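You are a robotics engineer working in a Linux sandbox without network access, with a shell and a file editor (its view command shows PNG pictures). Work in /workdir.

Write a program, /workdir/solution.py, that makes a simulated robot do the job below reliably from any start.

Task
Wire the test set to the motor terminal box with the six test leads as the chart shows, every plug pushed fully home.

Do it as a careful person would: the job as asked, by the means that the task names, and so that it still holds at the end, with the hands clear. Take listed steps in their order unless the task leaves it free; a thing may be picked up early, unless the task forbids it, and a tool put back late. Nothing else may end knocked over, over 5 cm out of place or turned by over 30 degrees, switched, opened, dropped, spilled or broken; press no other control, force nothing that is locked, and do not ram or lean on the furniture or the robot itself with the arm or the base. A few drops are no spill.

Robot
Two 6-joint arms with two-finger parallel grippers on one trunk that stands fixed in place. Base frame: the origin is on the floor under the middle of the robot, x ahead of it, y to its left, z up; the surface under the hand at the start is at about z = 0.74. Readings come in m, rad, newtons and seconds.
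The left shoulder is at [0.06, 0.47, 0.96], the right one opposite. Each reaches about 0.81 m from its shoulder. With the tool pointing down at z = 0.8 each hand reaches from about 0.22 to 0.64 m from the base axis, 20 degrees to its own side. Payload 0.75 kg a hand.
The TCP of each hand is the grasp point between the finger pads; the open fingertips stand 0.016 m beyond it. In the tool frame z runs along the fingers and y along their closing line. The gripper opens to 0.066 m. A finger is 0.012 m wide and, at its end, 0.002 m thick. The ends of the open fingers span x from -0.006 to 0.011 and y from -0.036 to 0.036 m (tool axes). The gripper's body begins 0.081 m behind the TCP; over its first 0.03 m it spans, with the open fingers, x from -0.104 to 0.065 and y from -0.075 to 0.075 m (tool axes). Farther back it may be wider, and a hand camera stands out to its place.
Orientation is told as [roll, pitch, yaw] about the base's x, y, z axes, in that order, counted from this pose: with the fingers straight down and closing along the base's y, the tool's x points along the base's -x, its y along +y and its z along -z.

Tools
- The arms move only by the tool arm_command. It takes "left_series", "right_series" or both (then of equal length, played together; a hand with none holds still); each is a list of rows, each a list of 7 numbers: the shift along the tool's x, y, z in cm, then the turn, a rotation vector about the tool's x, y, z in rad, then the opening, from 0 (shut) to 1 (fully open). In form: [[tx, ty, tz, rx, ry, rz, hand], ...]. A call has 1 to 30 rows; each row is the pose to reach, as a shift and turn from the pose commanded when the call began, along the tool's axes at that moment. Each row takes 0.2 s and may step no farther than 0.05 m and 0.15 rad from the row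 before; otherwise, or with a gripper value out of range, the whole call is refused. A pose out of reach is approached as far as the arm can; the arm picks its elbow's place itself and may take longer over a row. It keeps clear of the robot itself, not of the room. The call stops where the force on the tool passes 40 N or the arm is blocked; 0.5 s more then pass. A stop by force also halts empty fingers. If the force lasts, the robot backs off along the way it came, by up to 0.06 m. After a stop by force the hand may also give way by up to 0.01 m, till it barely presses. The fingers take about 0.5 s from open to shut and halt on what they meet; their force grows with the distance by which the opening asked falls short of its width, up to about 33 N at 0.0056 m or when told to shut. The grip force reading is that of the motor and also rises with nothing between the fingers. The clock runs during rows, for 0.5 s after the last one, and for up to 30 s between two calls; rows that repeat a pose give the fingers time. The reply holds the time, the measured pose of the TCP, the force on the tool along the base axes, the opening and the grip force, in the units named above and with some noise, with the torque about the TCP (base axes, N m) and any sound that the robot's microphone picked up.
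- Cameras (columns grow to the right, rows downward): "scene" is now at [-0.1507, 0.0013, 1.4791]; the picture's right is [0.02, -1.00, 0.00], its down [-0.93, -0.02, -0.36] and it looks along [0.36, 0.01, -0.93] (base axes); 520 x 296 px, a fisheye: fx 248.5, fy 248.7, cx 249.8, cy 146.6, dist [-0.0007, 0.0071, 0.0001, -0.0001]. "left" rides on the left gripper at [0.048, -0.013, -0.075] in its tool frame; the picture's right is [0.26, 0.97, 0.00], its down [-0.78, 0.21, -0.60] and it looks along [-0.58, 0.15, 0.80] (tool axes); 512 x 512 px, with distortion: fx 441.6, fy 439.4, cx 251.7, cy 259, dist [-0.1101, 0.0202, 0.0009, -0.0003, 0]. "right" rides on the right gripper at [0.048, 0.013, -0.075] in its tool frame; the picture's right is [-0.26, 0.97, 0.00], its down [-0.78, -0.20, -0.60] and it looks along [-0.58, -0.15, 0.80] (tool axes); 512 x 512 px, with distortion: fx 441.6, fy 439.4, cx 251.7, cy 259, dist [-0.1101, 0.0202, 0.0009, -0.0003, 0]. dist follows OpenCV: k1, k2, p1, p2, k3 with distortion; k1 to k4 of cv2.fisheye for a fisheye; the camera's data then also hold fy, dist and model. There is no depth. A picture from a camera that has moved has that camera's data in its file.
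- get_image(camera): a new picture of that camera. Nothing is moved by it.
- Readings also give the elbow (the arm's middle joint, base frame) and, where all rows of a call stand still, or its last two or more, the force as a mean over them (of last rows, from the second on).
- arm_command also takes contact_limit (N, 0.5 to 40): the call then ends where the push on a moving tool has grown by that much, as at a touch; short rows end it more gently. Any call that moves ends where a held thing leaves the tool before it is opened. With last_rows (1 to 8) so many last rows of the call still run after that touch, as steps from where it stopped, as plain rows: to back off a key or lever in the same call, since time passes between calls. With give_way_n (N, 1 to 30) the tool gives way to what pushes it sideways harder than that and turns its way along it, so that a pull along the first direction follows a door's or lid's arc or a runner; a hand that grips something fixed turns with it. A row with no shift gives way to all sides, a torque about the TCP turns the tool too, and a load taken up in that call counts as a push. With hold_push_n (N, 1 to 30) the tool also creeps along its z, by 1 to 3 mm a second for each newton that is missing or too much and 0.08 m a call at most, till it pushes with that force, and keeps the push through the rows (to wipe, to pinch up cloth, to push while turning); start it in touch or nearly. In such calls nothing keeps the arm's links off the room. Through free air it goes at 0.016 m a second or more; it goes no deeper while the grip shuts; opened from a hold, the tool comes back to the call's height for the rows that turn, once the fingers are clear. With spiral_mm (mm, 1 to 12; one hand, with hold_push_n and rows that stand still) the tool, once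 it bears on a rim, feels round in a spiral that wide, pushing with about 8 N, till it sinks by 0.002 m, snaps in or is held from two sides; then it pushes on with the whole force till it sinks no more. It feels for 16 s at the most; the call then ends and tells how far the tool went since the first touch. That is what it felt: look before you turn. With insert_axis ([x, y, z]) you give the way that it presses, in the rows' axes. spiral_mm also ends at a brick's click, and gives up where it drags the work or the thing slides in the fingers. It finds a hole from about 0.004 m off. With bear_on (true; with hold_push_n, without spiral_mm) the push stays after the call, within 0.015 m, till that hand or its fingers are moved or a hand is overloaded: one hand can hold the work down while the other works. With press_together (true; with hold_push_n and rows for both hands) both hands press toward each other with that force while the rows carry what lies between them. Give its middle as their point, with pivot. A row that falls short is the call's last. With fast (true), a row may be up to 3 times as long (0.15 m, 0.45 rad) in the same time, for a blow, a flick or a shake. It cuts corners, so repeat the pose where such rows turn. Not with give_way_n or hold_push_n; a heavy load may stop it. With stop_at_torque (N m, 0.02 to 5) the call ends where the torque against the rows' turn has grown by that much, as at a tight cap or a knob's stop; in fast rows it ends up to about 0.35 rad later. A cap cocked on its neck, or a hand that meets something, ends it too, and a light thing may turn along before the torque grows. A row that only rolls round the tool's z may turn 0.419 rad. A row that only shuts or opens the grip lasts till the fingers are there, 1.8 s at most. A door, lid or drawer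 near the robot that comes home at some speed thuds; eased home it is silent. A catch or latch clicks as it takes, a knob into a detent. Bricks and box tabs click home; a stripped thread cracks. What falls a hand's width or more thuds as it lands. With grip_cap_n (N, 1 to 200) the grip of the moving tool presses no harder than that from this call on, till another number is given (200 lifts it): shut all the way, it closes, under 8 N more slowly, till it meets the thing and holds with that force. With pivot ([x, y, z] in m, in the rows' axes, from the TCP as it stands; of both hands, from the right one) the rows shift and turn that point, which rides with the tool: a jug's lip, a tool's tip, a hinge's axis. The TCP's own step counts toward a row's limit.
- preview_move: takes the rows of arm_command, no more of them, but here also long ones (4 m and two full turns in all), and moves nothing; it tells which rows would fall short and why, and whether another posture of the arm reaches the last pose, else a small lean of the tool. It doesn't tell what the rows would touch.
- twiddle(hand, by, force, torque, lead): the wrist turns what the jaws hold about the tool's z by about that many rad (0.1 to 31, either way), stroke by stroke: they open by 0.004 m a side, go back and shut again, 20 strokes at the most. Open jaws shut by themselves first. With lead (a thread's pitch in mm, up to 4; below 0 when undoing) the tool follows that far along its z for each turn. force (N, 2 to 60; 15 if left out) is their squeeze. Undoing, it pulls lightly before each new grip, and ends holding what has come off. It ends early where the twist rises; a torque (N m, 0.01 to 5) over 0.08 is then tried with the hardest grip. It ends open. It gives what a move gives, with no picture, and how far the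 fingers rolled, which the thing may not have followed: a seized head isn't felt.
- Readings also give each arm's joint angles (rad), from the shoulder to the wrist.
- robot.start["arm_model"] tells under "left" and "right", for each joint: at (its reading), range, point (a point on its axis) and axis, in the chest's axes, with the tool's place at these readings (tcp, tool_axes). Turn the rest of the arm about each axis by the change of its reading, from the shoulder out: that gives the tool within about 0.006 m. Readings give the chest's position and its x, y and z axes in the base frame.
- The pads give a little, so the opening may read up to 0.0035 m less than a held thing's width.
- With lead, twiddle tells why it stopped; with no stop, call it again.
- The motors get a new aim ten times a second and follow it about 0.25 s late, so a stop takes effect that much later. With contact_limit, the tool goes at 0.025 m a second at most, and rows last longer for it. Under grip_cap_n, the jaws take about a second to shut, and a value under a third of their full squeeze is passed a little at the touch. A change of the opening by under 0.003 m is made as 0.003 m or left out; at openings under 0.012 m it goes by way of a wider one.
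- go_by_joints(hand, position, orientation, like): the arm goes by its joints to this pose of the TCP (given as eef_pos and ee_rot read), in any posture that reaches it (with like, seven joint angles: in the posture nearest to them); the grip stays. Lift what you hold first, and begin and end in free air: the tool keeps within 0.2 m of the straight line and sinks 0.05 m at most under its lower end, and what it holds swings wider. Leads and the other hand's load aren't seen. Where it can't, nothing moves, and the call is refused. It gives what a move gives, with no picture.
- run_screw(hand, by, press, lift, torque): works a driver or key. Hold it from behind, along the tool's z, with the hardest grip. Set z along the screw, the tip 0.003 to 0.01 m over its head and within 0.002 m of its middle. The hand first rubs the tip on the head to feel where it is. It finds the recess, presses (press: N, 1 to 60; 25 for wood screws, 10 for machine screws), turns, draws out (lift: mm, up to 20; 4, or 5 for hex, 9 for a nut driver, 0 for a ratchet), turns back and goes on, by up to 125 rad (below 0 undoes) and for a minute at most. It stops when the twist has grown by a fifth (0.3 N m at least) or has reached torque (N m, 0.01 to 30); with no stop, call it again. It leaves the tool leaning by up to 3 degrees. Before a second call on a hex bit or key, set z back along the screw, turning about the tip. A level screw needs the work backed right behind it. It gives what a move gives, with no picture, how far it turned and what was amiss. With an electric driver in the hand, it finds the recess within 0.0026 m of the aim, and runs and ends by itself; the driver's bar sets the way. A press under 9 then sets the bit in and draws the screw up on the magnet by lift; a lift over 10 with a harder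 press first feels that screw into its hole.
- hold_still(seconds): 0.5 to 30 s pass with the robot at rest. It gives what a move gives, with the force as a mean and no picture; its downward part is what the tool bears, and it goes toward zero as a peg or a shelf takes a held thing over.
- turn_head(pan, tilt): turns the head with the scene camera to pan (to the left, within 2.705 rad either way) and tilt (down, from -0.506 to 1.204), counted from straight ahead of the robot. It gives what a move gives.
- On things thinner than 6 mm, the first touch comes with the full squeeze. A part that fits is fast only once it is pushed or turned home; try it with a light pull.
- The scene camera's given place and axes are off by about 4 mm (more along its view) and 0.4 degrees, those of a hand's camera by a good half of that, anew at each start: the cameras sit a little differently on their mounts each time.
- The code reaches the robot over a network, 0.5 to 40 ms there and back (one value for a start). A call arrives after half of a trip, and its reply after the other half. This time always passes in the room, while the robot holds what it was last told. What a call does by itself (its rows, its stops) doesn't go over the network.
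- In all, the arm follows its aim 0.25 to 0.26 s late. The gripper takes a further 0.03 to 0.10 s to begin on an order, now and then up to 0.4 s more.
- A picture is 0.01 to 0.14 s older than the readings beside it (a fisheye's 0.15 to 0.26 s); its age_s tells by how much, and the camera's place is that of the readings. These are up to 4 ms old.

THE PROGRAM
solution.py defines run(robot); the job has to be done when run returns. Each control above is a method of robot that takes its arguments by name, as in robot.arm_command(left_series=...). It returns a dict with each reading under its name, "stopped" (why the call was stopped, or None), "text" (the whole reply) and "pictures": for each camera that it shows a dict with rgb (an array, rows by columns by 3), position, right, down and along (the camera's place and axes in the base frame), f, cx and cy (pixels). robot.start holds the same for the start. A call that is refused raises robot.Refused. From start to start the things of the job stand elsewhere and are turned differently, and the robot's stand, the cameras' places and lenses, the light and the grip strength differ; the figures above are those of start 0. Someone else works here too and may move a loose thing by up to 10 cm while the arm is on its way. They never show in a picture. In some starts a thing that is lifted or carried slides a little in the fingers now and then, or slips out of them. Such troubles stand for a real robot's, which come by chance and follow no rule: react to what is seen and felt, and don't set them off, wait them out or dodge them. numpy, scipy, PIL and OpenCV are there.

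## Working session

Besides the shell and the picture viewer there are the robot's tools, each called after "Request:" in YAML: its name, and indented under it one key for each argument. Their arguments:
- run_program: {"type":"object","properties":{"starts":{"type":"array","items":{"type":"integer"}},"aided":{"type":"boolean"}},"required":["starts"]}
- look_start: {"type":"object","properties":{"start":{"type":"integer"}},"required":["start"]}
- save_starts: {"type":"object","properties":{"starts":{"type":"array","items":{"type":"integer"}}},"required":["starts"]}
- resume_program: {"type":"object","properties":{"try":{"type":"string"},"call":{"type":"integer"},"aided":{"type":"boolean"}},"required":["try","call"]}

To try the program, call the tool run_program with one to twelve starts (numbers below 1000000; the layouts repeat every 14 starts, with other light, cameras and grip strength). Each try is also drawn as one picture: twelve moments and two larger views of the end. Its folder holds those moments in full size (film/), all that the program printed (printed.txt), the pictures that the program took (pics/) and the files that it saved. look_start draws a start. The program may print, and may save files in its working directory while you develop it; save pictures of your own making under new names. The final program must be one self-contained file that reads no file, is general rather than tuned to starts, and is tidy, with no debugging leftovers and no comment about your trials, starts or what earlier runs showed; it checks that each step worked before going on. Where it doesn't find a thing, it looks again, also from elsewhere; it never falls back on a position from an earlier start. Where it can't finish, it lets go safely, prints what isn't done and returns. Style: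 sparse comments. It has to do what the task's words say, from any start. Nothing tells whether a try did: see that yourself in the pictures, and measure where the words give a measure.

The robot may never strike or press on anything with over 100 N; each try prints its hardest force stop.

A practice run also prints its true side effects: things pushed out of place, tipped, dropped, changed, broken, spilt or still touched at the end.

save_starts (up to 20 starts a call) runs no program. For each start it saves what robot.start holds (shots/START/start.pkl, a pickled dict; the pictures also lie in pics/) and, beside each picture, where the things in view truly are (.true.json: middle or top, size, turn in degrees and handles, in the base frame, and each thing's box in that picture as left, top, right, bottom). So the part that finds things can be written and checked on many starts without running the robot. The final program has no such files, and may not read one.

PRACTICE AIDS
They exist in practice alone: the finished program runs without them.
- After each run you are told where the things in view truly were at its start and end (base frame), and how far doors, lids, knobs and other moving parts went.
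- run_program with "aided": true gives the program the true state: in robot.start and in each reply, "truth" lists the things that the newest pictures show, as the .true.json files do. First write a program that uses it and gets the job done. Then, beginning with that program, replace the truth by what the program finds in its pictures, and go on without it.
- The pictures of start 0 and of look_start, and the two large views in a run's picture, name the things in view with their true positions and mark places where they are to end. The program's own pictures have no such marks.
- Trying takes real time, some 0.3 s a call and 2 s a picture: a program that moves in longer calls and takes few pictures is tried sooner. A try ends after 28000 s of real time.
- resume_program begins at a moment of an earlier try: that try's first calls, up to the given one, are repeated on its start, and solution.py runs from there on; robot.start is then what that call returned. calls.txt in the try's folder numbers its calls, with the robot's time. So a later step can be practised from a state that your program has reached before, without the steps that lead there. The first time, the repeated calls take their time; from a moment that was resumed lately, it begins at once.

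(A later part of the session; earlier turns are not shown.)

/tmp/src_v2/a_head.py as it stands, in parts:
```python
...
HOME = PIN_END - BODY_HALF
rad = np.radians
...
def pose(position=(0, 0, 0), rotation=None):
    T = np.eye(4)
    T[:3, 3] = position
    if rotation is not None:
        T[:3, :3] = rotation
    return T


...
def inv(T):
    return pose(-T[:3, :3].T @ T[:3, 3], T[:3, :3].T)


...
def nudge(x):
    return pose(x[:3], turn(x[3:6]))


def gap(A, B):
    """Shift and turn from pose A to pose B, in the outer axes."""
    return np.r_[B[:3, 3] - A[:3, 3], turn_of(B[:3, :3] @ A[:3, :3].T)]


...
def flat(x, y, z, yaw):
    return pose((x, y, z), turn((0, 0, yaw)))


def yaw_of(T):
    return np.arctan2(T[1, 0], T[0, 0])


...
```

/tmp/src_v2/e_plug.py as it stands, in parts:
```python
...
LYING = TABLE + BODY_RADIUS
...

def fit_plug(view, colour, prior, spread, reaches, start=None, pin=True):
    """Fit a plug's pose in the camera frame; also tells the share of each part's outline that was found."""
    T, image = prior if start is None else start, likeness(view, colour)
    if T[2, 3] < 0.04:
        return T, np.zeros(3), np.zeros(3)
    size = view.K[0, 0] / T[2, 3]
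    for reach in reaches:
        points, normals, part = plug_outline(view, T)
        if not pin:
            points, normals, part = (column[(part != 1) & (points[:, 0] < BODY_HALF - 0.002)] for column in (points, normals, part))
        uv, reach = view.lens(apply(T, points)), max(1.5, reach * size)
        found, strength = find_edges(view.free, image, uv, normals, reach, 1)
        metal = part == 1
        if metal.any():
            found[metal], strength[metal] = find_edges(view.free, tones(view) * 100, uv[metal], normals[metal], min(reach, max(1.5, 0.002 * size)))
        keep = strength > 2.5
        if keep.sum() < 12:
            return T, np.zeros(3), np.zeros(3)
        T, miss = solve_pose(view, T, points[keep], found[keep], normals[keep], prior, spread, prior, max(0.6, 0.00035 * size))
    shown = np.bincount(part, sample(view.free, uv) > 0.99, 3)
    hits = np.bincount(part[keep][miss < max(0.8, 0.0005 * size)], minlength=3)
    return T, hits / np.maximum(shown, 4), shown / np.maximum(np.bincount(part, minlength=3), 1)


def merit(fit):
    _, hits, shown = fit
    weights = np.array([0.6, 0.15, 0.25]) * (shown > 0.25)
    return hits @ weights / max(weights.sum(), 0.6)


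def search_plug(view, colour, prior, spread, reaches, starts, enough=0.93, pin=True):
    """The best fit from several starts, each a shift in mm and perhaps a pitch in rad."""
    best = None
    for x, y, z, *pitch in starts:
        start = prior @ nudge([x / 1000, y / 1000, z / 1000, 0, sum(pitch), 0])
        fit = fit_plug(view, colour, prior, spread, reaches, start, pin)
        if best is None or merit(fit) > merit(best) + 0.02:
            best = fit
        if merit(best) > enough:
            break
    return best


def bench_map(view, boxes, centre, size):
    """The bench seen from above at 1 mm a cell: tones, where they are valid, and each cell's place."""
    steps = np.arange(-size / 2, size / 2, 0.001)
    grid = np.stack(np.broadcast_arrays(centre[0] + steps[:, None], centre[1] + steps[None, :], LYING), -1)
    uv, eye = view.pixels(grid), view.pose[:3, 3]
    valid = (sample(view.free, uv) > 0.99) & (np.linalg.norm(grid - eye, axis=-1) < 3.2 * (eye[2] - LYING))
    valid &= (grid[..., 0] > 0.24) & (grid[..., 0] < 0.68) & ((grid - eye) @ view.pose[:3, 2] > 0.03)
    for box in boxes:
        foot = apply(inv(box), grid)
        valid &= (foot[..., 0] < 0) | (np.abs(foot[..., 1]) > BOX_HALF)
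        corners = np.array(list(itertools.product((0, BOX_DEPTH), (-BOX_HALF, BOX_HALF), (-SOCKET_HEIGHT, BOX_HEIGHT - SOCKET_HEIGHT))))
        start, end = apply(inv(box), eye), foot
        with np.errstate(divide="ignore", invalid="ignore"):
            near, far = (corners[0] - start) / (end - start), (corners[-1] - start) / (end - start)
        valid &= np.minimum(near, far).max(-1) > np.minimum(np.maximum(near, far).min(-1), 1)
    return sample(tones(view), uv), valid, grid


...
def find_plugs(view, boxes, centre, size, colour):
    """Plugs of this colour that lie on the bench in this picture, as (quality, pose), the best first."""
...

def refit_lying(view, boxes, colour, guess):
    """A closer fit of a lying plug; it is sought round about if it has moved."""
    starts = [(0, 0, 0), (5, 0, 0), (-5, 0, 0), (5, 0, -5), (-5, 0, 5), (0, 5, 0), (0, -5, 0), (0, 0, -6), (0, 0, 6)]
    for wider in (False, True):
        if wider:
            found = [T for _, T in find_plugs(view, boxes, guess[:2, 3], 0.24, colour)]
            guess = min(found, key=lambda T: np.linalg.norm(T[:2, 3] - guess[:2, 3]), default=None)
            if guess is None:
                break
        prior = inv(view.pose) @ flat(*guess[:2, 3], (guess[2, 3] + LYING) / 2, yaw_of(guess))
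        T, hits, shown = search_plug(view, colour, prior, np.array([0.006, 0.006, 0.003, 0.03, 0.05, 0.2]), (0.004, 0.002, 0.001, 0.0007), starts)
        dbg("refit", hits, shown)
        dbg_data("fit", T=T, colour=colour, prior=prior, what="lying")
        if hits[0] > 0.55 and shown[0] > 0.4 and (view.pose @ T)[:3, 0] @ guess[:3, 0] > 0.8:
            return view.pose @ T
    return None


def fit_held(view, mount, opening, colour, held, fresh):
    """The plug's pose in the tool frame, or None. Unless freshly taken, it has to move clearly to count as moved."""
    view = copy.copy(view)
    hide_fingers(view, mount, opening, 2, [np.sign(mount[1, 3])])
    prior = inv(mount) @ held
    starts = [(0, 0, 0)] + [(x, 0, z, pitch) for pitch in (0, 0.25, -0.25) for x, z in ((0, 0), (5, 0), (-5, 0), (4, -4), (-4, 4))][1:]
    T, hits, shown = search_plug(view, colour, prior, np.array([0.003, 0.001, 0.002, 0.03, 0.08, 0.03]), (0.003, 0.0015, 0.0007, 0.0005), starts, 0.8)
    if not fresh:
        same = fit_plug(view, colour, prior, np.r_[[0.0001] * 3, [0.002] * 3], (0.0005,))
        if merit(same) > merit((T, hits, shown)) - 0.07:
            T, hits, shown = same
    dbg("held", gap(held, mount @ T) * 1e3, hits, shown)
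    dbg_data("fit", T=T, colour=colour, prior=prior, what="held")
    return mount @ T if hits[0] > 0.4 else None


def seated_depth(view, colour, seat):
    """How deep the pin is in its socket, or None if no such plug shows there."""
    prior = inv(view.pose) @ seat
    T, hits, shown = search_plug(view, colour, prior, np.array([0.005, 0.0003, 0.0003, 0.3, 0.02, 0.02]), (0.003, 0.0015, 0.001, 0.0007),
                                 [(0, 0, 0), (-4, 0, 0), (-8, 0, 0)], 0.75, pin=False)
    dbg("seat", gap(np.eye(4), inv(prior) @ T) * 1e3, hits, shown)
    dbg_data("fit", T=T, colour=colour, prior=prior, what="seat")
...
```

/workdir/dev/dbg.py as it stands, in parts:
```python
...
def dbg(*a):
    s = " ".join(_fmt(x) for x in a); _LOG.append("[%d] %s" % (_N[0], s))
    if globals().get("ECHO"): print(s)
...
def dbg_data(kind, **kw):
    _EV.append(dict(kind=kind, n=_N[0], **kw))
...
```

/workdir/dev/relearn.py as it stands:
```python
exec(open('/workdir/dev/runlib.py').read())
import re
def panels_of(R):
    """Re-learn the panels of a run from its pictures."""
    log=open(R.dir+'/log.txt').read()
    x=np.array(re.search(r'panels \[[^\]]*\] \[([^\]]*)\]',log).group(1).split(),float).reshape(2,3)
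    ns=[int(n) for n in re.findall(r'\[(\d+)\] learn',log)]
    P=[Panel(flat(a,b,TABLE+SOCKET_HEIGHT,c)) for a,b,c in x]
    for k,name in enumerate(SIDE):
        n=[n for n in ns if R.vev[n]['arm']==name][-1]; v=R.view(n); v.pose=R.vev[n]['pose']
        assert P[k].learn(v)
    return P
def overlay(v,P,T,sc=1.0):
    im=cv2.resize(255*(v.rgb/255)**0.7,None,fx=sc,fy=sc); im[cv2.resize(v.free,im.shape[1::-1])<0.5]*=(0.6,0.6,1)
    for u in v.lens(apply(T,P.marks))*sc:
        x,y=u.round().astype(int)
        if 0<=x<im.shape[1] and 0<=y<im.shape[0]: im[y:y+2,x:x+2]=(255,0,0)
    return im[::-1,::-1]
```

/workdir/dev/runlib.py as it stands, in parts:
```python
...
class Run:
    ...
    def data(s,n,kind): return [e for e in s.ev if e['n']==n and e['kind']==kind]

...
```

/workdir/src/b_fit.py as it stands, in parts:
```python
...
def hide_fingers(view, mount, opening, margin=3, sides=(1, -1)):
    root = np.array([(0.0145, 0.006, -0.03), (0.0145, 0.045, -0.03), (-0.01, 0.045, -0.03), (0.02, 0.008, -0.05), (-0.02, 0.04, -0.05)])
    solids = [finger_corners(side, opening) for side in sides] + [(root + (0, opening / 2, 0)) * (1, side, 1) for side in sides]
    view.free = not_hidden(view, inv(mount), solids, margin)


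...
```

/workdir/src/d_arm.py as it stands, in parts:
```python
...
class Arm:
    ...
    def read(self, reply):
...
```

```bash
cd /workdir && python - <<'E'
s=open('src/e_plug.py').read()
i=s.index('def search_plug'); j=s.index('def bench_map')
s=s[:i]+'''def rolled(T, angle):
    return T @ nudge([0, 0, 0, angle, 0, 0])


def best_fit(fits, enough, rate=merit):
    """The best of these fits; those after one that is good enough are never made."""
    best = None
    for fit in fits:
        if best is None or rate(fit) > rate(best) + 0.02:
            best = fit
        if rate(best) > enough:
            break
    return best


'''+s[j:]
i=s.index('def refit_lying')
s=s[:i]+'''def refit_lying(view, boxes, colour, guess):
    """A closer fit of a lying plug; it is sought round about if it has moved."""
    def fits(near):
        starts = [(0, 0), (0, 5), (6, 0), (-6, 0), (-12, 0), (12, 0), (-8, 10)]
        for (ahead, up), roll in itertools.product(starts, (0, np.pi / 4)):
            start = rolled(inv(view.pose) @ flat(*near[:2, 3], LYING + 0.001, yaw_of(near)) @ pose((ahead / 1000, 0, up / 1000)), roll)
            T = fit_plug(view, colour, start, np.array([0.006, 0.006, 0.006, 0.01, 0.03, 0.2]), (0.005, 0.002), height=True)[0]
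            yield fit_plug(view, colour, T, np.array([0.002, 0.002, 0.002, 0.2, 0.05, 0.05]), (0.0015, 0.001, 0.0007))

    def rate(fit):
        height = (view.pose @ fit[0])[2, 3] - LYING
        return merit(fit) - (min(height, 0) / 0.012) ** 2 - (max(height, 0) / 0.04) ** 2

    best = best_fit(fits(guess), 0.88, rate)
    if rate(best) < 0.8:
        others = [T for _, T in find_plugs(view, boxes, guess[:2, 3], 0.24, colour)]
        for T in sorted(others, key=lambda T: np.linalg.norm(T[:2, 3] - guess[:2, 3]))[:1]:
            if rate(best) < 0.55 or np.linalg.norm(T[:2, 3] - guess[:2, 3]) < 0.03:
                best = max(best, best_fit(fits(T), 0.88, rate), key=rate)
    dbg("refit", *best[1:], rate(best))
    dbg_data("fit", T=best[0], colour=colour, guess=guess, what="lying")
    return view.pose @ best[0] if rate(best) > 0.55 and best[2][0] > 0.4 else None


def fit_held(view, mount, opening, colour, held, fresh):
    """The plug's pose in the tool frame, or None. Unless freshly taken, it has to move clearly to count as moved."""
    view = copy.copy(view)
    hide_fingers(view, mount, opening, 2, [np.sign(mount[1, 3])])
    prior, spread = inv(mount) @ held, np.array([0.003, 0.001, 0.002, 0.03, 0.08, 0.03])
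    corner = np.pi / 4 - np.arccos(min(1, (opening - 0.0074) / 0.0064))
    rolls = (corner, -corner, 0) if fresh and corner > 0.1 else (0,)
    starts = [nudge([x / 1000, 0, z / 1000, 0, pitch, 0]) for pitch in (0, 0.25, -0.25) for x, z in ((0, 0), (5, 0), (-5, 0), (4, -4), (-4, 4))]
    best = max((best_fit((fit_plug(view, colour, rolled(prior, roll), spread, (0.003, 0.0015, 0.0007, 0.0005), rolled(prior @ start, roll))
                          for start in starts), 0.9 if fresh else 0.8) for roll in rolls), key=merit)
    if not fresh:
        same = fit_plug(view, colour, prior, np.r_[[0.0001] * 3, [0.002] * 3], (0.0005,))
        best = same if merit(same) > merit(best) - 0.07 else best
    dbg("held", gap(np.eye(4), inv(prior) @ best[0]) * 1e3, *best[1:])
    dbg_data("fit", T=best[0], colour=colour, prior=prior, what="held", fresh=fresh)
    return mount @ best[0] if best[1][0] > 0.4 else None


def seated_depth(view, colour, seat):
    """How deep the pin is in its socket, or None if no such plug shows there."""
    prior, spread = inv(view.pose) @ seat, np.array([0.005, 0.0003, 0.0003, 0.3, 0.02, 0.02])
    T, hits, shown = best_fit((fit_plug(view, colour, rolled(prior, roll), spread, (0.003, 0.0015, 0.001, 0.0007), rolled(prior @ pose((-out, 0, 0)), roll), False)
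                               for out in (0, 0.004, 0.008) for roll in (0, np.pi / 4)), 0.8)
    dbg("seat", gap(np.eye(4), inv(prior) @ T) * 1e3, hits, shown)
    dbg_data("fit", T=T, colour=colour, prior=prior, what="seat")
    return HOME + (inv(prior) @ T)[0, 3] if hits[0] > 0.4 and shown[0] > 0.5 else None


'''
s=s.replace('''def fit_plug(view, colour, prior, spread, reaches, start=None, pin=True):''','''def fit_plug(view, colour, prior, spread, reaches, start=None, pin=True, height=False):''')
s=s.replace('''prior, spread, prior, max(0.6, 0.00035 * size))''','''prior, spread, about, max(0.6, 0.00035 * size))''')
s=s.replace('''    size = view.K[0, 0] / T[2, 3]
    for reach in reaches:''','''    size, about = view.K[0, 0] / T[2, 3], prior
    if height:
        about, spread = inv(view.pose) @ flat(*(view.pose @ prior)[:3, 3], yaw_of(view.pose @ prior)), spread * (1, 1, 0.01, 1, 1, 1)
    for reach in reaches:''')
open('src/e_plug.py','w').write(s)
E
cat > dev/t27.py <<'E'
exec(open('/workdir/dev/relearn.py').read())
import time,sys
from multiprocessing import Pool
def one(s):
    R=Run(f'012_start{s}'); log=open(R.dir+'/log.txt').read(); P=panels_of(R); B=[p.pose for p in P]
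    seqs=[]
    for m in re.finditer(r'\[(\d+)\] (== (?:direct|lay) (\w+) \w+ \[ *(\S+) +(\S+) *\] (\S+)|refit)',log):
        n=int(m.group(1))
        if m.group(3): seqs.append((m.group(3),flat(float(m.group(4)),float(m.group(5)),LYING,rad(float(m.group(6)))),[]))
        elif n not in seqs[-1][2] and n<1150 and not(s==0 and 420<n<460): seqs[-1][2].append(n)
    out=[]
    for c,g,ns in seqs:
        new=[];old=[];rates=[]; t=time.time()
        for n in ns:
            v=R.view(n); old.append((v.pose@R.data(n,'fit')[-1]['T'])[:3,3]); T=refit_lying(v,B,c,g); rates.append(float([l for l in _LOG if 'refit' in l][-1].split()[-1]))
            if T is not None: g=T; new.append(T[:3,3])
            else: new.append(np.full(3,np.nan))
        if ns: out.append((s,ns,c,np.array(old)*1e3,np.array(new)*1e3,rates,(time.time()-t)/len(ns)))
    return out
with Pool(2) as p: r=sum(p.map(one,range(6)),[])
sp=lambda X:np.linalg.norm(np.ptp(X,axis=0))
for k,nm in((3,'old'),(4,'new')):
    a=np.array([sp(x[k]) for x in r if len(x[1])>1]); z=np.concatenate([x[k][:,2] for x in r])
    print(nm,'spread',np.nanpercentile(a,[50,75,90,97]).round(1),'nan',np.isnan(z).sum(),'z',np.nanpercentile(z,[0,3,25,50,75,97,100]).round(1))
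print('time',np.mean([x[6] for x in r]),'rates',np.percentile(np.concatenate([x[5] for x in r]),[3,10,25,50]))
for x in r:
    if not sp(x[4])<4.5: print(x[0],x[1],x[2],'old z',x[3][:,2].round(),'new z',x[4][:,2].round(),'x',x[4][:,0].round(),np.round(x[5],2))
E
python dev/t27.py
```

```text
old spread [ 0.9  1.7  4.6 20.5] nan 0 z [729.3 740.7 746.  747.3 749.6 755.7 770.7]
new spread [0.7 1.4 3.  8.4] nan 10 z [742.9 745.  746.7 747.4 748.4 751.7 766. ]
time 0.15802362683491827 rates [0.622  0.8376 0.9184 0.9609]
0 [92, 94, 96, 98, 100] black old z [744. 745. 746. 746. 745.] new z [746. 746. 747. 747. 746.] x [425. 425. 425. 425. 424.] [0.96 1.   0.96 0.98 0.96]
1 [433, 435, 437, 439] white old z [769. 771. 770. 770.] new z [753. 752. 752. 753.] x [291. 291. 294. 294.] [0.87 0.87 0.75 0.81]
1 [463] white old z [747.] new z [nan] x [nan] [0.22]
1 [472] white old z [748.] new z [nan] x [nan] [0.13]
1 [481] white old z [744.] new z [nan] x [nan] [0.2]
1 [530] white old z [746.] new z [nan] x [nan] [0.23]
1 [1129, 1131, 1133, 1135, 1137] white old z [751. 751. 751. 750. 750.] new z [749. 750. 746. 747. 746.] x [260. 259. 264. 262. 263.] [0.86 0.87 0.78 0.86 0.91]
3 [312, 314, 316] white old z [752. 742. 729.] new z [751. 747. 745.] x [463. 464. 465.] [0.92 0.82 0.64]
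3 [325, 327] white old z [752. 742.] new z [751. 746.] x [463. 466.] [0.88 0.71]
3 [336, 338, 340, 342, 344] white old z [752. 749. 744. 752. 736.] new z [751. 749. 748. 751. 748.] x [463. 464. 465. 463. 465.] [0.88 0.7  0.82 0.72 0.65]
3 [353, 355] white old z [741. 741.] new z [752.  nan] x [463.  nan] [0.86 0.48]
3 [375, 377] white old z [752. 753.] new z [752. 745.] x [463. 461.] [0.91 0.65]
3 [508, 510] yellow old z [750. 749.] new z [750. 753.] x [399. 396.] [0.91 0.97]
3 [554, 556, 558, 560, 562] yellow old z [744. 743. 744. 742. 742.] new z [745. 744. 745. 743. 743.] x [327. 324. 333. 332. 335.] [0.98 0.89 0.96 0.92 0.91]
4 [532] white old z [748.] new z [nan] x [nan] [0.36]
5 [234, 236, 238, 240] black old z [742. 746. 746. 746.] new z [ nan 747. 747. 747.] x [ nan 427. 426. 427.] [0.53 0.84 0.87 0.9 ]
5 [266, 268, 270, 272] black old z [729. 742. 745. 745.] new z [ nan 746. 746. 746.] x [ nan 428. 428. 428.] [0.5  0.83 0.87 0.89]
5 [298, 300, 302, 304] black old z [731. 745. 745. 746.] new z [ nan  nan 747. 746.] x [ nan  nan 428. 429.] [0.54 0.41 0.55 0.8 ]
5 [609, 611] white old z [752. 758.] new z [747. 754.] x [330. 312.] [0.94 0.91]
```

```bash
cd /workdir && wc -l src/* && cat src/a_head* src/b_fit* src/c_panel*
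```

```text
  167 src/a_head.py
   97 src/b_fit.py
  168 src/c_panel.py
  102 src/c_read.py
  213 src/d_arm.py
  230 src/e_plug.py
   95 src/f_room.py
  599 src/g_job.py
 1671 total
"""Wire the test set to the motor terminal box as the hook-up chart shows."""
import contextlib
import copy
import functools
import itertools

import cv2
import numpy as np
from scipy import ndimage as ndi
from scipy.optimize import least_squares, linear_sum_assignment
from scipy.spatial.transform import Rotation

TABLE = 0.74
SIDE = {"left": 1, "right": -1}
JAW = 0.066

# Panel frame: origin mid socket row, x into the box, y to the left, z up.
SOCKET_STEP, SOCKET_HEIGHT, RING = 0.038, 0.055, 0.010
FACE_HALF, FACE_TOP, FACE_BOTTOM = 0.119, 0.064, 0.049
BOX_HALF, BOX_HEIGHT, BOX_DEPTH = 0.125, 0.125, 0.125

# Plug frame: origin mid body, x towards the pin, z up.
BODY_HALF, BODY_RADIUS, PIN_END, PIN_RADIUS, BOOT_END = 0.016, 0.0064, 0.033, 0.0017, -0.0285
HOME = PIN_END - BODY_HALF

rad = np.radians


class Setback(Exception):
    """A step did not work out; the job may try it another way."""


# ---------------------------------------------------------------- geometry

def pose(position=(0, 0, 0), rotation=None):
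    T = np.eye(4)
    T[:3, 3] = position
    if rotation is not None:
        T[:3, :3] = rotation
    return T


def tidy(T):
    return pose(T[:3, 3], Rotation.from_matrix(T[:3, :3]).as_matrix())


def inv(T):
    return pose(-T[:3, :3].T @ T[:3, 3], T[:3, :3].T)


def apply(T, points):
    return np.asarray(points, float) @ T[:3, :3].T + T[:3, 3]


def turn(vector):
    return cv2.Rodrigues(np.array(vector, float))[0]


def turn_of(R):
    return Rotation.from_matrix(R[:3, :3]).as_rotvec()


def nudge(x):
    return pose(x[:3], turn(x[3:6]))


def gap(A, B):
    """Shift and turn from pose A to pose B, in the outer axes."""
    return np.r_[B[:3, 3] - A[:3, 3], turn_of(B[:3, :3] @ A[:3, :3].T)]


def blend(A, B, share):
    d = gap(A, B) * share
    return pose(A[:3, 3] + d[:3], turn(d[3:]) @ A[:3, :3])


def shifted(T, shift):
    return pose(T[:3, 3] + shift, T[:3, :3])


def flat(x, y, z, yaw):
    return pose((x, y, z), turn((0, 0, yaw)))


def yaw_of(T):
    return np.arctan2(T[1, 0], T[0, 0])


def wrap(angle):
    return (angle + np.pi) % (2 * np.pi) - np.pi


DOWN = np.diag([-1.0, 1.0, -1.0])


def tool_axes(lean, yaw=0.0, roll=0.0):
    """Fingers down, then leaning so that they point ahead, then rolled and yawed."""
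    return turn((0, 0, yaw)) @ turn((roll, 0, 0)) @ turn((0, -lean, 0)) @ DOWN


# ---------------------------------------------------------------- pictures

class View:
    """A picture with its lens and the camera's pose."""

    def __init__(self, data):
        self.rgb = np.asarray(data["rgb"])[..., :3].astype(np.float32)
        axes = np.array([data["right"], data["down"], data["along"]], float).T
        self.told = pose(data["position"], Rotation.from_matrix(axes).as_matrix())
        self.pose = self.told
        self.K = np.array([[data["f"], 0, data["cx"]], [0, data.get("fy", data["f"]), data["cy"]], [0, 0, 1.0]])
        self.dist = np.array(data.get("dist", np.zeros(5)), float)
        self.fisheye = data.get("model") == "fisheye"
        self.free = np.ones(self.rgb.shape[:2], np.float32)

    def lens(self, X):
        depth = np.maximum(X[..., 2], 1e-3)
        x, y, k = X[..., 0] / depth, X[..., 1] / depth, self.dist
        r2 = x * x + y * y
        if self.fisheye:
            r = np.sqrt(r2) + 1e-9
            t = np.arctan(r)
            g = t * np.polyval([k[3], k[2], k[1], k[0], 1], t * t) / r
            u, v = x * g, y * g
        else:
            g = np.polyval([k[4], k[1], k[0], 1], np.minimum(r2, 2))
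            u = x * g + 2 * k[2] * x * y + k[3] * np.minimum(r2 + 2 * x * x, 6)
            v = y * g + 2 * k[3] * x * y + k[2] * np.minimum(r2 + 2 * y * y, 6)
        return np.stack([u * self.K[0, 0] + self.K[0, 2], v * self.K[1, 1] + self.K[1, 2]], -1)

    def pixels(self, points):
        return self.lens(apply(inv(self.pose), points))

    def rays(self, uv):
        n = cv2.undistortPointsIter(np.asarray(uv, float).reshape(-1, 1, 2), self.K, self.dist, None, None, (3, 20, 1e-6))
        return np.c_[n.reshape(-1, 2), np.ones(len(n))]


def sample(image, uv):
    uv = np.clip(uv, -1e4, 1e4).astype(np.float32)
    if uv.ndim == 2:
        return sample(image, uv[None])[0]
    return cv2.remap(image, uv[..., 0], uv[..., 1], cv2.INTER_LINEAR)


def blur(image, sigma):
    return cv2.GaussianBlur(image, (0, 0), sigma)


def correlate(image, template, mask=None):
    score = cv2.matchTemplate(image, template, cv2.TM_CCOEFF_NORMED, mask=mask)
    score[~np.isfinite(score) | (np.abs(score) > 1.01)] = 0
    return score


def peak_offset(before, at, after):
    return np.clip(0.5 * (before - after) / np.minimum(before - 2 * at + after, -1e-9), -1, 1)


def peak(score):
    """Column, row and height of the highest value, to a fraction of a cell."""
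    r, c = np.unravel_index(score.argmax(), score.shape)
    dc = peak_offset(*score[r, c - 1:c + 2]) if 0 < c < score.shape[1] - 1 else 0
    dr = peak_offset(*score[r - 1:r + 2, c]) if 0 < r < score.shape[0] - 1 else 0
    return c + dc, r + dr, score[r, c]


# ---------------------------------------------------------------- fitting models to pictures

def solve_pose(view, T, points, found, normals, prior, spread, about, noise=1.0):
    """Robustly move T (thing in the camera frame) till its points lie on the lines found.

    spread tells how far T may stray from the prior, along and around the axes of the frame `about`.
    """
    def residuals(M):
        stray = gap(np.eye(4), inv(about) @ M @ inv(prior) @ about)
        return ((view.lens(apply(M, points)) - found) * normals).sum(1) / noise, stray / spread

    T, prior, about = (tidy(M) for M in (T, prior, about))
    moves = [about @ nudge(step) @ inv(about) for step in np.eye(6) * 1e-5]
    for width in (8, 4, 2, 1, 1, 1):
        miss, stray = residuals(T)
        r = np.r_[miss, stray]
        J = np.array([np.concatenate(residuals(M @ T)) - r for M in moves]).T / 1e-5
        weight = np.r_[1 / (1 + (miss / width) ** 2), np.ones(6)]
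        T = about @ nudge(-np.linalg.solve(J.T * weight @ J, J.T * weight @ r)) @ inv(about) @ T
    return T, np.abs(residuals(T)[0]) * noise


def outline(view, T, corners, spacing=3.0):
    """Points along the silhouette of a convex solid, with their outward normals in the picture."""
    uv = view.lens(apply(T, corners))
    ring = cv2.convexHull(uv.astype(np.float32), returnPoints=False).ravel()
    ring = np.r_[ring, ring[0]]
    steps = np.diff(uv[ring], axis=0)
    run = np.r_[0, np.cumsum(np.linalg.norm(steps, axis=1) + 1e-9)]
    at = np.arange(spacing / 2, run[-1], spacing)
    points = np.stack([np.interp(at, run, corners[ring, k]) for k in range(3)], 1)
    side = steps[np.searchsorted(run, at) - 1]
    normals = np.c_[side[:, 1], -side[:, 0]] / np.linalg.norm(side, axis=1, keepdims=True)
    normals *= np.sign(((view.lens(apply(T, points)) - uv.mean(0)) * normals).sum(1, keepdims=True))
    return points, normals


def find_edges(free, image, uv, normals, reach, polarity=0):
    """The strongest edge within reach along each normal: its place and strength (0 where hidden).

    polarity 1 asks for an edge that gets darker outward, -1 for brighter, 0 for any change of colour.
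    """
    step = max(0.5, reach / 16)
    offsets = np.arange(-reach - 2 * step, reach + 2.1 * step, step)
    line = uv[:, None] + normals[:, None] * offsets[None, :, None]
    along = normals[:, None, ::-1] * [1, -1]
    profile = sum(sample(image, line + k * along) for k in (-1, 0, 1)) / 3
    slope = ndi.gaussian_filter1d(profile, max(1.0, 0.8 / step), axis=1, order=1) / step
    slope = np.maximum(-polarity * slope, 0) if polarity else np.sqrt((slope ** 2).mean(2))
    seen = sample(free, line) > 0.99
    rated = slope * np.exp(-0.5 * (offsets / reach) ** 2) * seen
    crest = (slope[:, 1:-1] >= slope[:, :-2]) & (slope[:, 1:-1] >= slope[:, 2:])
    k = (rated[:, 1:-1] * crest).argmax(1) + 1
    i = np.arange(len(k))
    shift = offsets[k] + step * peak_offset(slope[i, k - 1], slope[i, k], slope[i, k + 1])
    usable = crest[i, k - 1] & seen[i, k - 1] & seen[i, k + 1] & seen[:, len(offsets) // 2]
    return uv + normals * shift[:, None], slope[i, k] * usable


def finger_corners(side, opening, back=-0.045):
    """The wedge of one finger in the tool frame."""
    points = []
    for z in np.linspace(0.0165, back, 5):
        up = 0.0165 - z
        for x in (0.0069 + 0.195 * up, -0.0036 - 0.39 * up):
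            points += [(x, side * (opening / 2 + out), z) for out in (0.115 * up, 0.0012 + 0.46 * up)]
    return np.array(points)


def not_hidden(view, T, solids, margin=3):
    """A mask of what these convex solids, at pose T in the camera frame, leave to be seen."""
    mask = np.zeros(view.free.shape, np.uint8)
    for corners in solids:
        cv2.fillConvexPoly(mask, cv2.convexHull(view.lens(apply(T, corners)).round().astype(np.int32)), 1)
    return 1 - cv2.dilate(mask, np.ones((2 * margin + 1,) * 2, np.uint8)).astype(np.float32)


def hide_fingers(view, mount, opening, margin=3, sides=(1, -1)):
    root = np.array([(0.0145, 0.006, -0.03), (0.0145, 0.045, -0.03), (-0.01, 0.045, -0.03), (0.02, 0.008, -0.05), (-0.02, 0.04, -0.05)])
    solids = [finger_corners(side, opening) for side in sides] + [(root + (0, opening / 2, 0)) * (1, side, 1) for side in sides]
    view.free = not_hidden(view, inv(mount), solids, margin)


def fit_mount(views, mount, opening):
    """Where the camera really sits on its hand, from the fingertips in these pictures."""
    view, prior = views[0], inv(mount)
    image = np.mean([np.log(v.rgb.mean(2) + 20) for v in views], 0) * 100
    T = prior
    for reach in (22, 10, 4, 2):
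        parts = [outline(view, T, finger_corners(side, opening), 2.0) for side in (1, -1)]
        points, normals = (np.vstack(x) for x in zip(*parts))
        found, strength = find_edges(np.ones_like(view.free), image, view.lens(apply(T, points)), normals, reach, -1)
        keep = (points[:, 2] > -0.004) & (strength > 2)
        T, miss = solve_pose(view, T, points[keep], found[keep], normals[keep], prior, np.r_[[0.003] * 3, [2e-4] * 3], np.eye(4))
    return inv(T), np.mean(miss < 1.5) if keep.sum() > 60 else 0


# ---------------------------------------------------------------- the two socket panels

def on_face(right, down):
    right, down = np.broadcast_arrays(right, down)
    return np.stack([np.zeros(right.shape), -right, -down], -1)


def face_grid(cell, pad=0.0):
    right = np.arange(-BOX_HALF - pad, BOX_HALF + pad + cell / 2, cell)
    down = np.arange(SOCKET_HEIGHT - BOX_HEIGHT - pad, SOCKET_HEIGHT + pad + cell / 2, cell)
    return on_face(right[None, :], down[:, None])


SOCKETS = on_face((np.arange(6) - 2.5) * SOCKET_STEP, 0.0)


def face_edges(view, T, points, outward):
    """Where edges of the face lie in the picture, and their normals there."""
    uv = view.lens(apply(T, points))
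    tangent = view.lens(apply(T, points + 1e-4 * np.cross(outward, (1, 0, 0)))) - uv
    normals = tangent[:, ::-1] * [1, -1] / (np.linalg.norm(tangent, axis=1, keepdims=True) + 1e-9)
    return uv, normals * np.sign(((view.lens(apply(T, points + 1e-4 * outward)) - uv) * normals).sum(1, keepdims=True))


def spot_boxes(scene):
    """Rough poses of the two panels from the head camera, the left one first."""
    cell = 0.004
    grid = face_grid(cell, cell)
    right, down = -grid[..., 1], -grid[..., 2]
    model = np.where((np.abs(right) < FACE_HALF) & (down > -FACE_TOP) & (down < FACE_BOTTOM), 1.0, 0.4)
    for socket in SOCKETS:
        model[np.linalg.norm(grid - socket, axis=-1) < RING] = 0.25
        model[(np.abs(right + socket[1]) < 0.012) & (np.abs(down + 0.025) < 0.009)] = 0.55
    model = blur(model.astype(np.float32), 0.8)
    grey, along, hits = scene.rgb.min(2), np.arange(-0.65, 0.65, cell), []
    strip = on_face(along[None, :], down[:, :1])
    for yaw in rad(np.arange(-24, 24.1, 1.5)):
        for x in np.arange(0.38, 0.72, 0.004):
            T = flat(x, 0, TABLE + SOCKET_HEIGHT, yaw)
            score = correlate(sample(grey, scene.pixels(apply(T, strip))), model)[0]
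            for k in np.flatnonzero((score == ndi.maximum_filter1d(score, 21)) & (score > 0.4)):
                hits.append((score[k], T @ pose((0, right[0, 0] - along[k], 0))))
    chosen = []
    for score, T in sorted(hits, key=lambda hit: -hit[0]):
        if all(np.linalg.norm(T[:2, 3] - other[:2, 3]) > 0.22 for other in chosen):
            dbg("box", score, T[:3, 3], np.degrees(yaw_of(T)))
            chosen.append(T)
        if len(chosen) == 2:
            return sorted(chosen, key=lambda T: -T[1, 3])
    return None


class Panel:
    """One box's face. Once learnt from a picture, it tells where a hand camera really is."""

    CELL = 0.0005

    def __init__(self, T):
        self.pose = T
        self.print = None

    def find_row(self, view, T):
        grid = face_grid(0.001, 0.07)
        grey = sample(view.rgb.min(2), view.lens(apply(T, grid)))
        r = np.hypot(*np.mgrid[-15:16, -15:16])
        rings = (np.where(r < 2.5, 0, np.where(r < 10, 0.35, 1)), np.where(r < 2.5, 0, np.where(np.abs(r - 10) < 0.6, 0.5, 1)))
        score = np.max([correlate(grey, blur(ring.astype(np.float32), 1), (r < 14).astype(np.float32)) for ring in rings], 0)
        score = np.pad(score.clip(0, 1), 15) ** 2
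        wide, best = cv2.dilate(score, np.ones((5, 5))), (0, None)
        for step, slant in itertools.product(np.arange(33, 44, 0.8), rad(np.arange(-10, 10.1, 1))):
            row = np.outer((np.arange(6) - 2.5) * step, (np.sin(slant), np.cos(slant))).round().astype(int)
            total = sum(np.roll(wide, -d, (0, 1)) for d in row)
            if total.max() > best[0]:
                best = total.max(), row + np.unravel_index(total.argmax(), total.shape)
        if best[0] < 2.2 or (best[1] < 5).any() or (best[1] > np.array(score.shape) - 6).any():
            return None
        cells = [(r - 4, c - 4) + np.array(peak(score[r - 4:r + 5, c - 4:c + 5])[1::-1]).round().astype(int) for r, c in best[1]]
        return view.lens(apply(T, [grid[r, c] for r, c in cells]))

    def learn(self, view):
        """Fit the rings and the face's rim in a picture of the whole face, and keep its print."""
        prior = inv(view.pose) @ self.pose
        row = self.find_row(view, prior)
        if row is None:
            return False
        spread = np.r_[[0.03] * 3, [0.05] * 3]
        T, _ = solve_pose(view, prior, np.vstack([SOCKETS] * 2), np.vstack([row] * 2), np.repeat(np.eye(2), 6, 0), prior, spread, prior)
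        angle = np.linspace(0, 2 * np.pi, 20, endpoint=False)
        spokes = on_face(np.cos(angle), np.sin(angle))
        across, upright = np.linspace(-0.11, 0.11, 40), np.linspace(-0.055, 0.04, 20)
        parts = [(socket + RING * spokes, -spokes) for socket in SOCKETS]
        parts += [(on_face(across, -FACE_TOP), (0, 0, 1)), (on_face(across, FACE_BOTTOM), (0, 0, -1)),
                  (on_face(-FACE_HALF, upright), (0, 1, 0)), (on_face(FACE_HALF, upright), (0, -1, 0))]
        points = np.vstack([p for p, _ in parts])
        outward = np.vstack([np.broadcast_to(n, p.shape) for p, n in parts])
        part = np.concatenate([[k] * len(p) for k, (p, _) in enumerate(parts)])
        grey = view.rgb.min(2)
        for reach in (4, 2.5, 1.5):
            uv, normals = face_edges(view, T, points, outward)
            found, strength = find_edges(view.free, grey, uv, normals, reach, 1)
            filled = sample(grey, view.lens(apply(T, points + 0.004 * outward))) < 0.8 * sample(grey, uv - 3 * normals)
            keep = (strength > 4) & (filled | (part >= 6))
            T, miss = solve_pose(view, T, points[keep], found[keep], normals[keep], prior, spread, prior, 0.4)
        hit = np.bincount(part[keep][miss < 0.8], minlength=10) / np.bincount(part)
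        grid = view.lens(apply(T, face_grid(self.CELL)))
        shown = sample(view.free, grid[12:-12, 12:-12]).mean()
        dbg("learn", hit, np.median(miss), shown)
        if (hit[:6] > 0.5).sum() < 5 or hit[6:8].min() < 0.4 or hit[8:].min() < 0.3 or shown < 0.985:
            return False
        self.print = blur(sample(grey, grid), 0.7)
        slopes = np.dstack([ndi.gaussian_filter(self.print, 1, order=order) for order in ((0, 1), (1, 0))])
        steep = np.linalg.norm(slopes, axis=2)
        cells = np.argwhere(cv2.Canny(*(16 * slopes).astype(np.int16).transpose(2, 0, 1).copy(), 16 * 0.15 * steep.max(), 16 * 0.25 * steep.max(), L2gradient=True))
        cells = cells[(cells > 8).all(1) & (cells < np.array(steep.shape) - 8).all(1)][::2]
        darker = -slopes[cells[:, 0], cells[:, 1]] / steep[cells[:, 0], cells[:, 1], None]
        found, strength = find_edges(np.ones_like(steep), self.print, cells[:, ::-1].astype(float), darker, 1.5, 1)
        self.marks = (face_grid(self.CELL)[0, 0] + on_face(*(found.T * self.CELL)))[strength > 0]
        self.darker = on_face(*darker.T)[strength > 0]
        return True

    def slide(self, view, grey, T):
        """T moved along the face to where the print matches the picture best."""
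        uv = view.lens(apply(T, face_grid(self.CELL)[16:-16:3, 16:-16:3]))
        shown = (sample(view.free, uv) > 0.99).astype(np.float32)
        coarse = blur(self.print, 2)[1::3, 1::3]
        level = blur(sample(grey, uv) * shown, 6) / (blur(shown, 6) + 1e-6)
        c, r, _ = peak(correlate(np.pad(coarse - blur(coarse, 6), 12), blur((sample(grey, uv) - level) * shown, 0.7)))
        return T @ pose(-on_face((c - 17) * 3 * self.CELL, (r - 17) * 3 * self.CELL))

    def fit(self, view, image, marks, T, prior, doubt):
        """Refine a pose by the print's edges; also tells the share of them that was found."""
        points, outward = self.marks[marks], self.darker[marks]
        size = view.K[0, 0] / np.median(apply(prior, points)[:, 2])
        for reach in (0.003, 0.002, 0.001, 0.0007):
            uv, normals = face_edges(view, T, points, outward)
            found, strength = find_edges(view.free, image, uv, normals, max(1.5, reach * size), 1)
            keep = strength * size > 4000
            if keep.sum() < 40:
                return T, 0
            T, miss = solve_pose(view, T, points[keep], found[keep], normals[keep], prior,
                                 np.r_[[doubt / 4 + 0.001] * 3, [doubt] * 3], np.eye(4), max(0.6, 0.0004 * size))
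        good = normals[keep][miss < max(0.6, 0.00035 * size)]
        pinned = np.linalg.eigvalsh(good.T @ good)[0] > 40
        return T, pinned * len(good) / max(1, (sample(view.free, uv) > 0.99).sum())

    def track(self, view, doubt):
        """The panel's pose in the camera frame, or None if too little of it shows. doubt is the hand's likely error in rad."""
        prior = inv(view.pose) @ self.pose
        places = apply(prior, self.marks)
        shown = np.flatnonzero((sample(view.free, view.lens(places)) > 0.5) & (places[:, 2] > 0.03))
        eye = inv(prior)[:3, 3]
        if len(shown) < 120 or eye[0] > -0.4 * np.linalg.norm(eye - self.marks[shown].mean(0)):
            return None
        middle, marks, grey = places[shown].mean(0), shown[::len(shown) // 600 + 1], view.rgb.min(2)
        soft = blur(grey, np.sqrt(max((0.0007 * view.K[0, 0] / middle[2]) ** 2 - 0.5, 0.2)))
        spread, steps = 0.002 + doubt * (0.1 + middle[2]), np.diag([0.008] * 3 + [0.05] * 3)
        starts = [np.zeros(6)] + [sign * steps[k] * times for k, times in ((2, 1), (5, 1), (2, 2), (3, 1), (4, 1)) for sign in (1, -1)]
        best = (0.47, None)
        for k, start in enumerate([None] + starts):
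            T = prior if start is None else self.slide(view, grey, pose(middle) @ nudge(start) @ pose(-middle) @ prior)
            T, share = self.fit(view, soft, marks, T, prior, doubt if k < 2 else max(doubt, 0.02))
            stray = np.linalg.norm(apply(T @ inv(prior), middle) - middle) / spread
            dbg("track", k, len(marks), share, stray, gap(prior, T) * 1e3)
            best = max(best, (share - 0.025 * stray - 0.002 * stray ** 2, T), key=lambda choice: choice[0])
            if best[0] > (0.6 if k == 0 and stray < 0.5 else 0.7):
                break
        return best[1]
```

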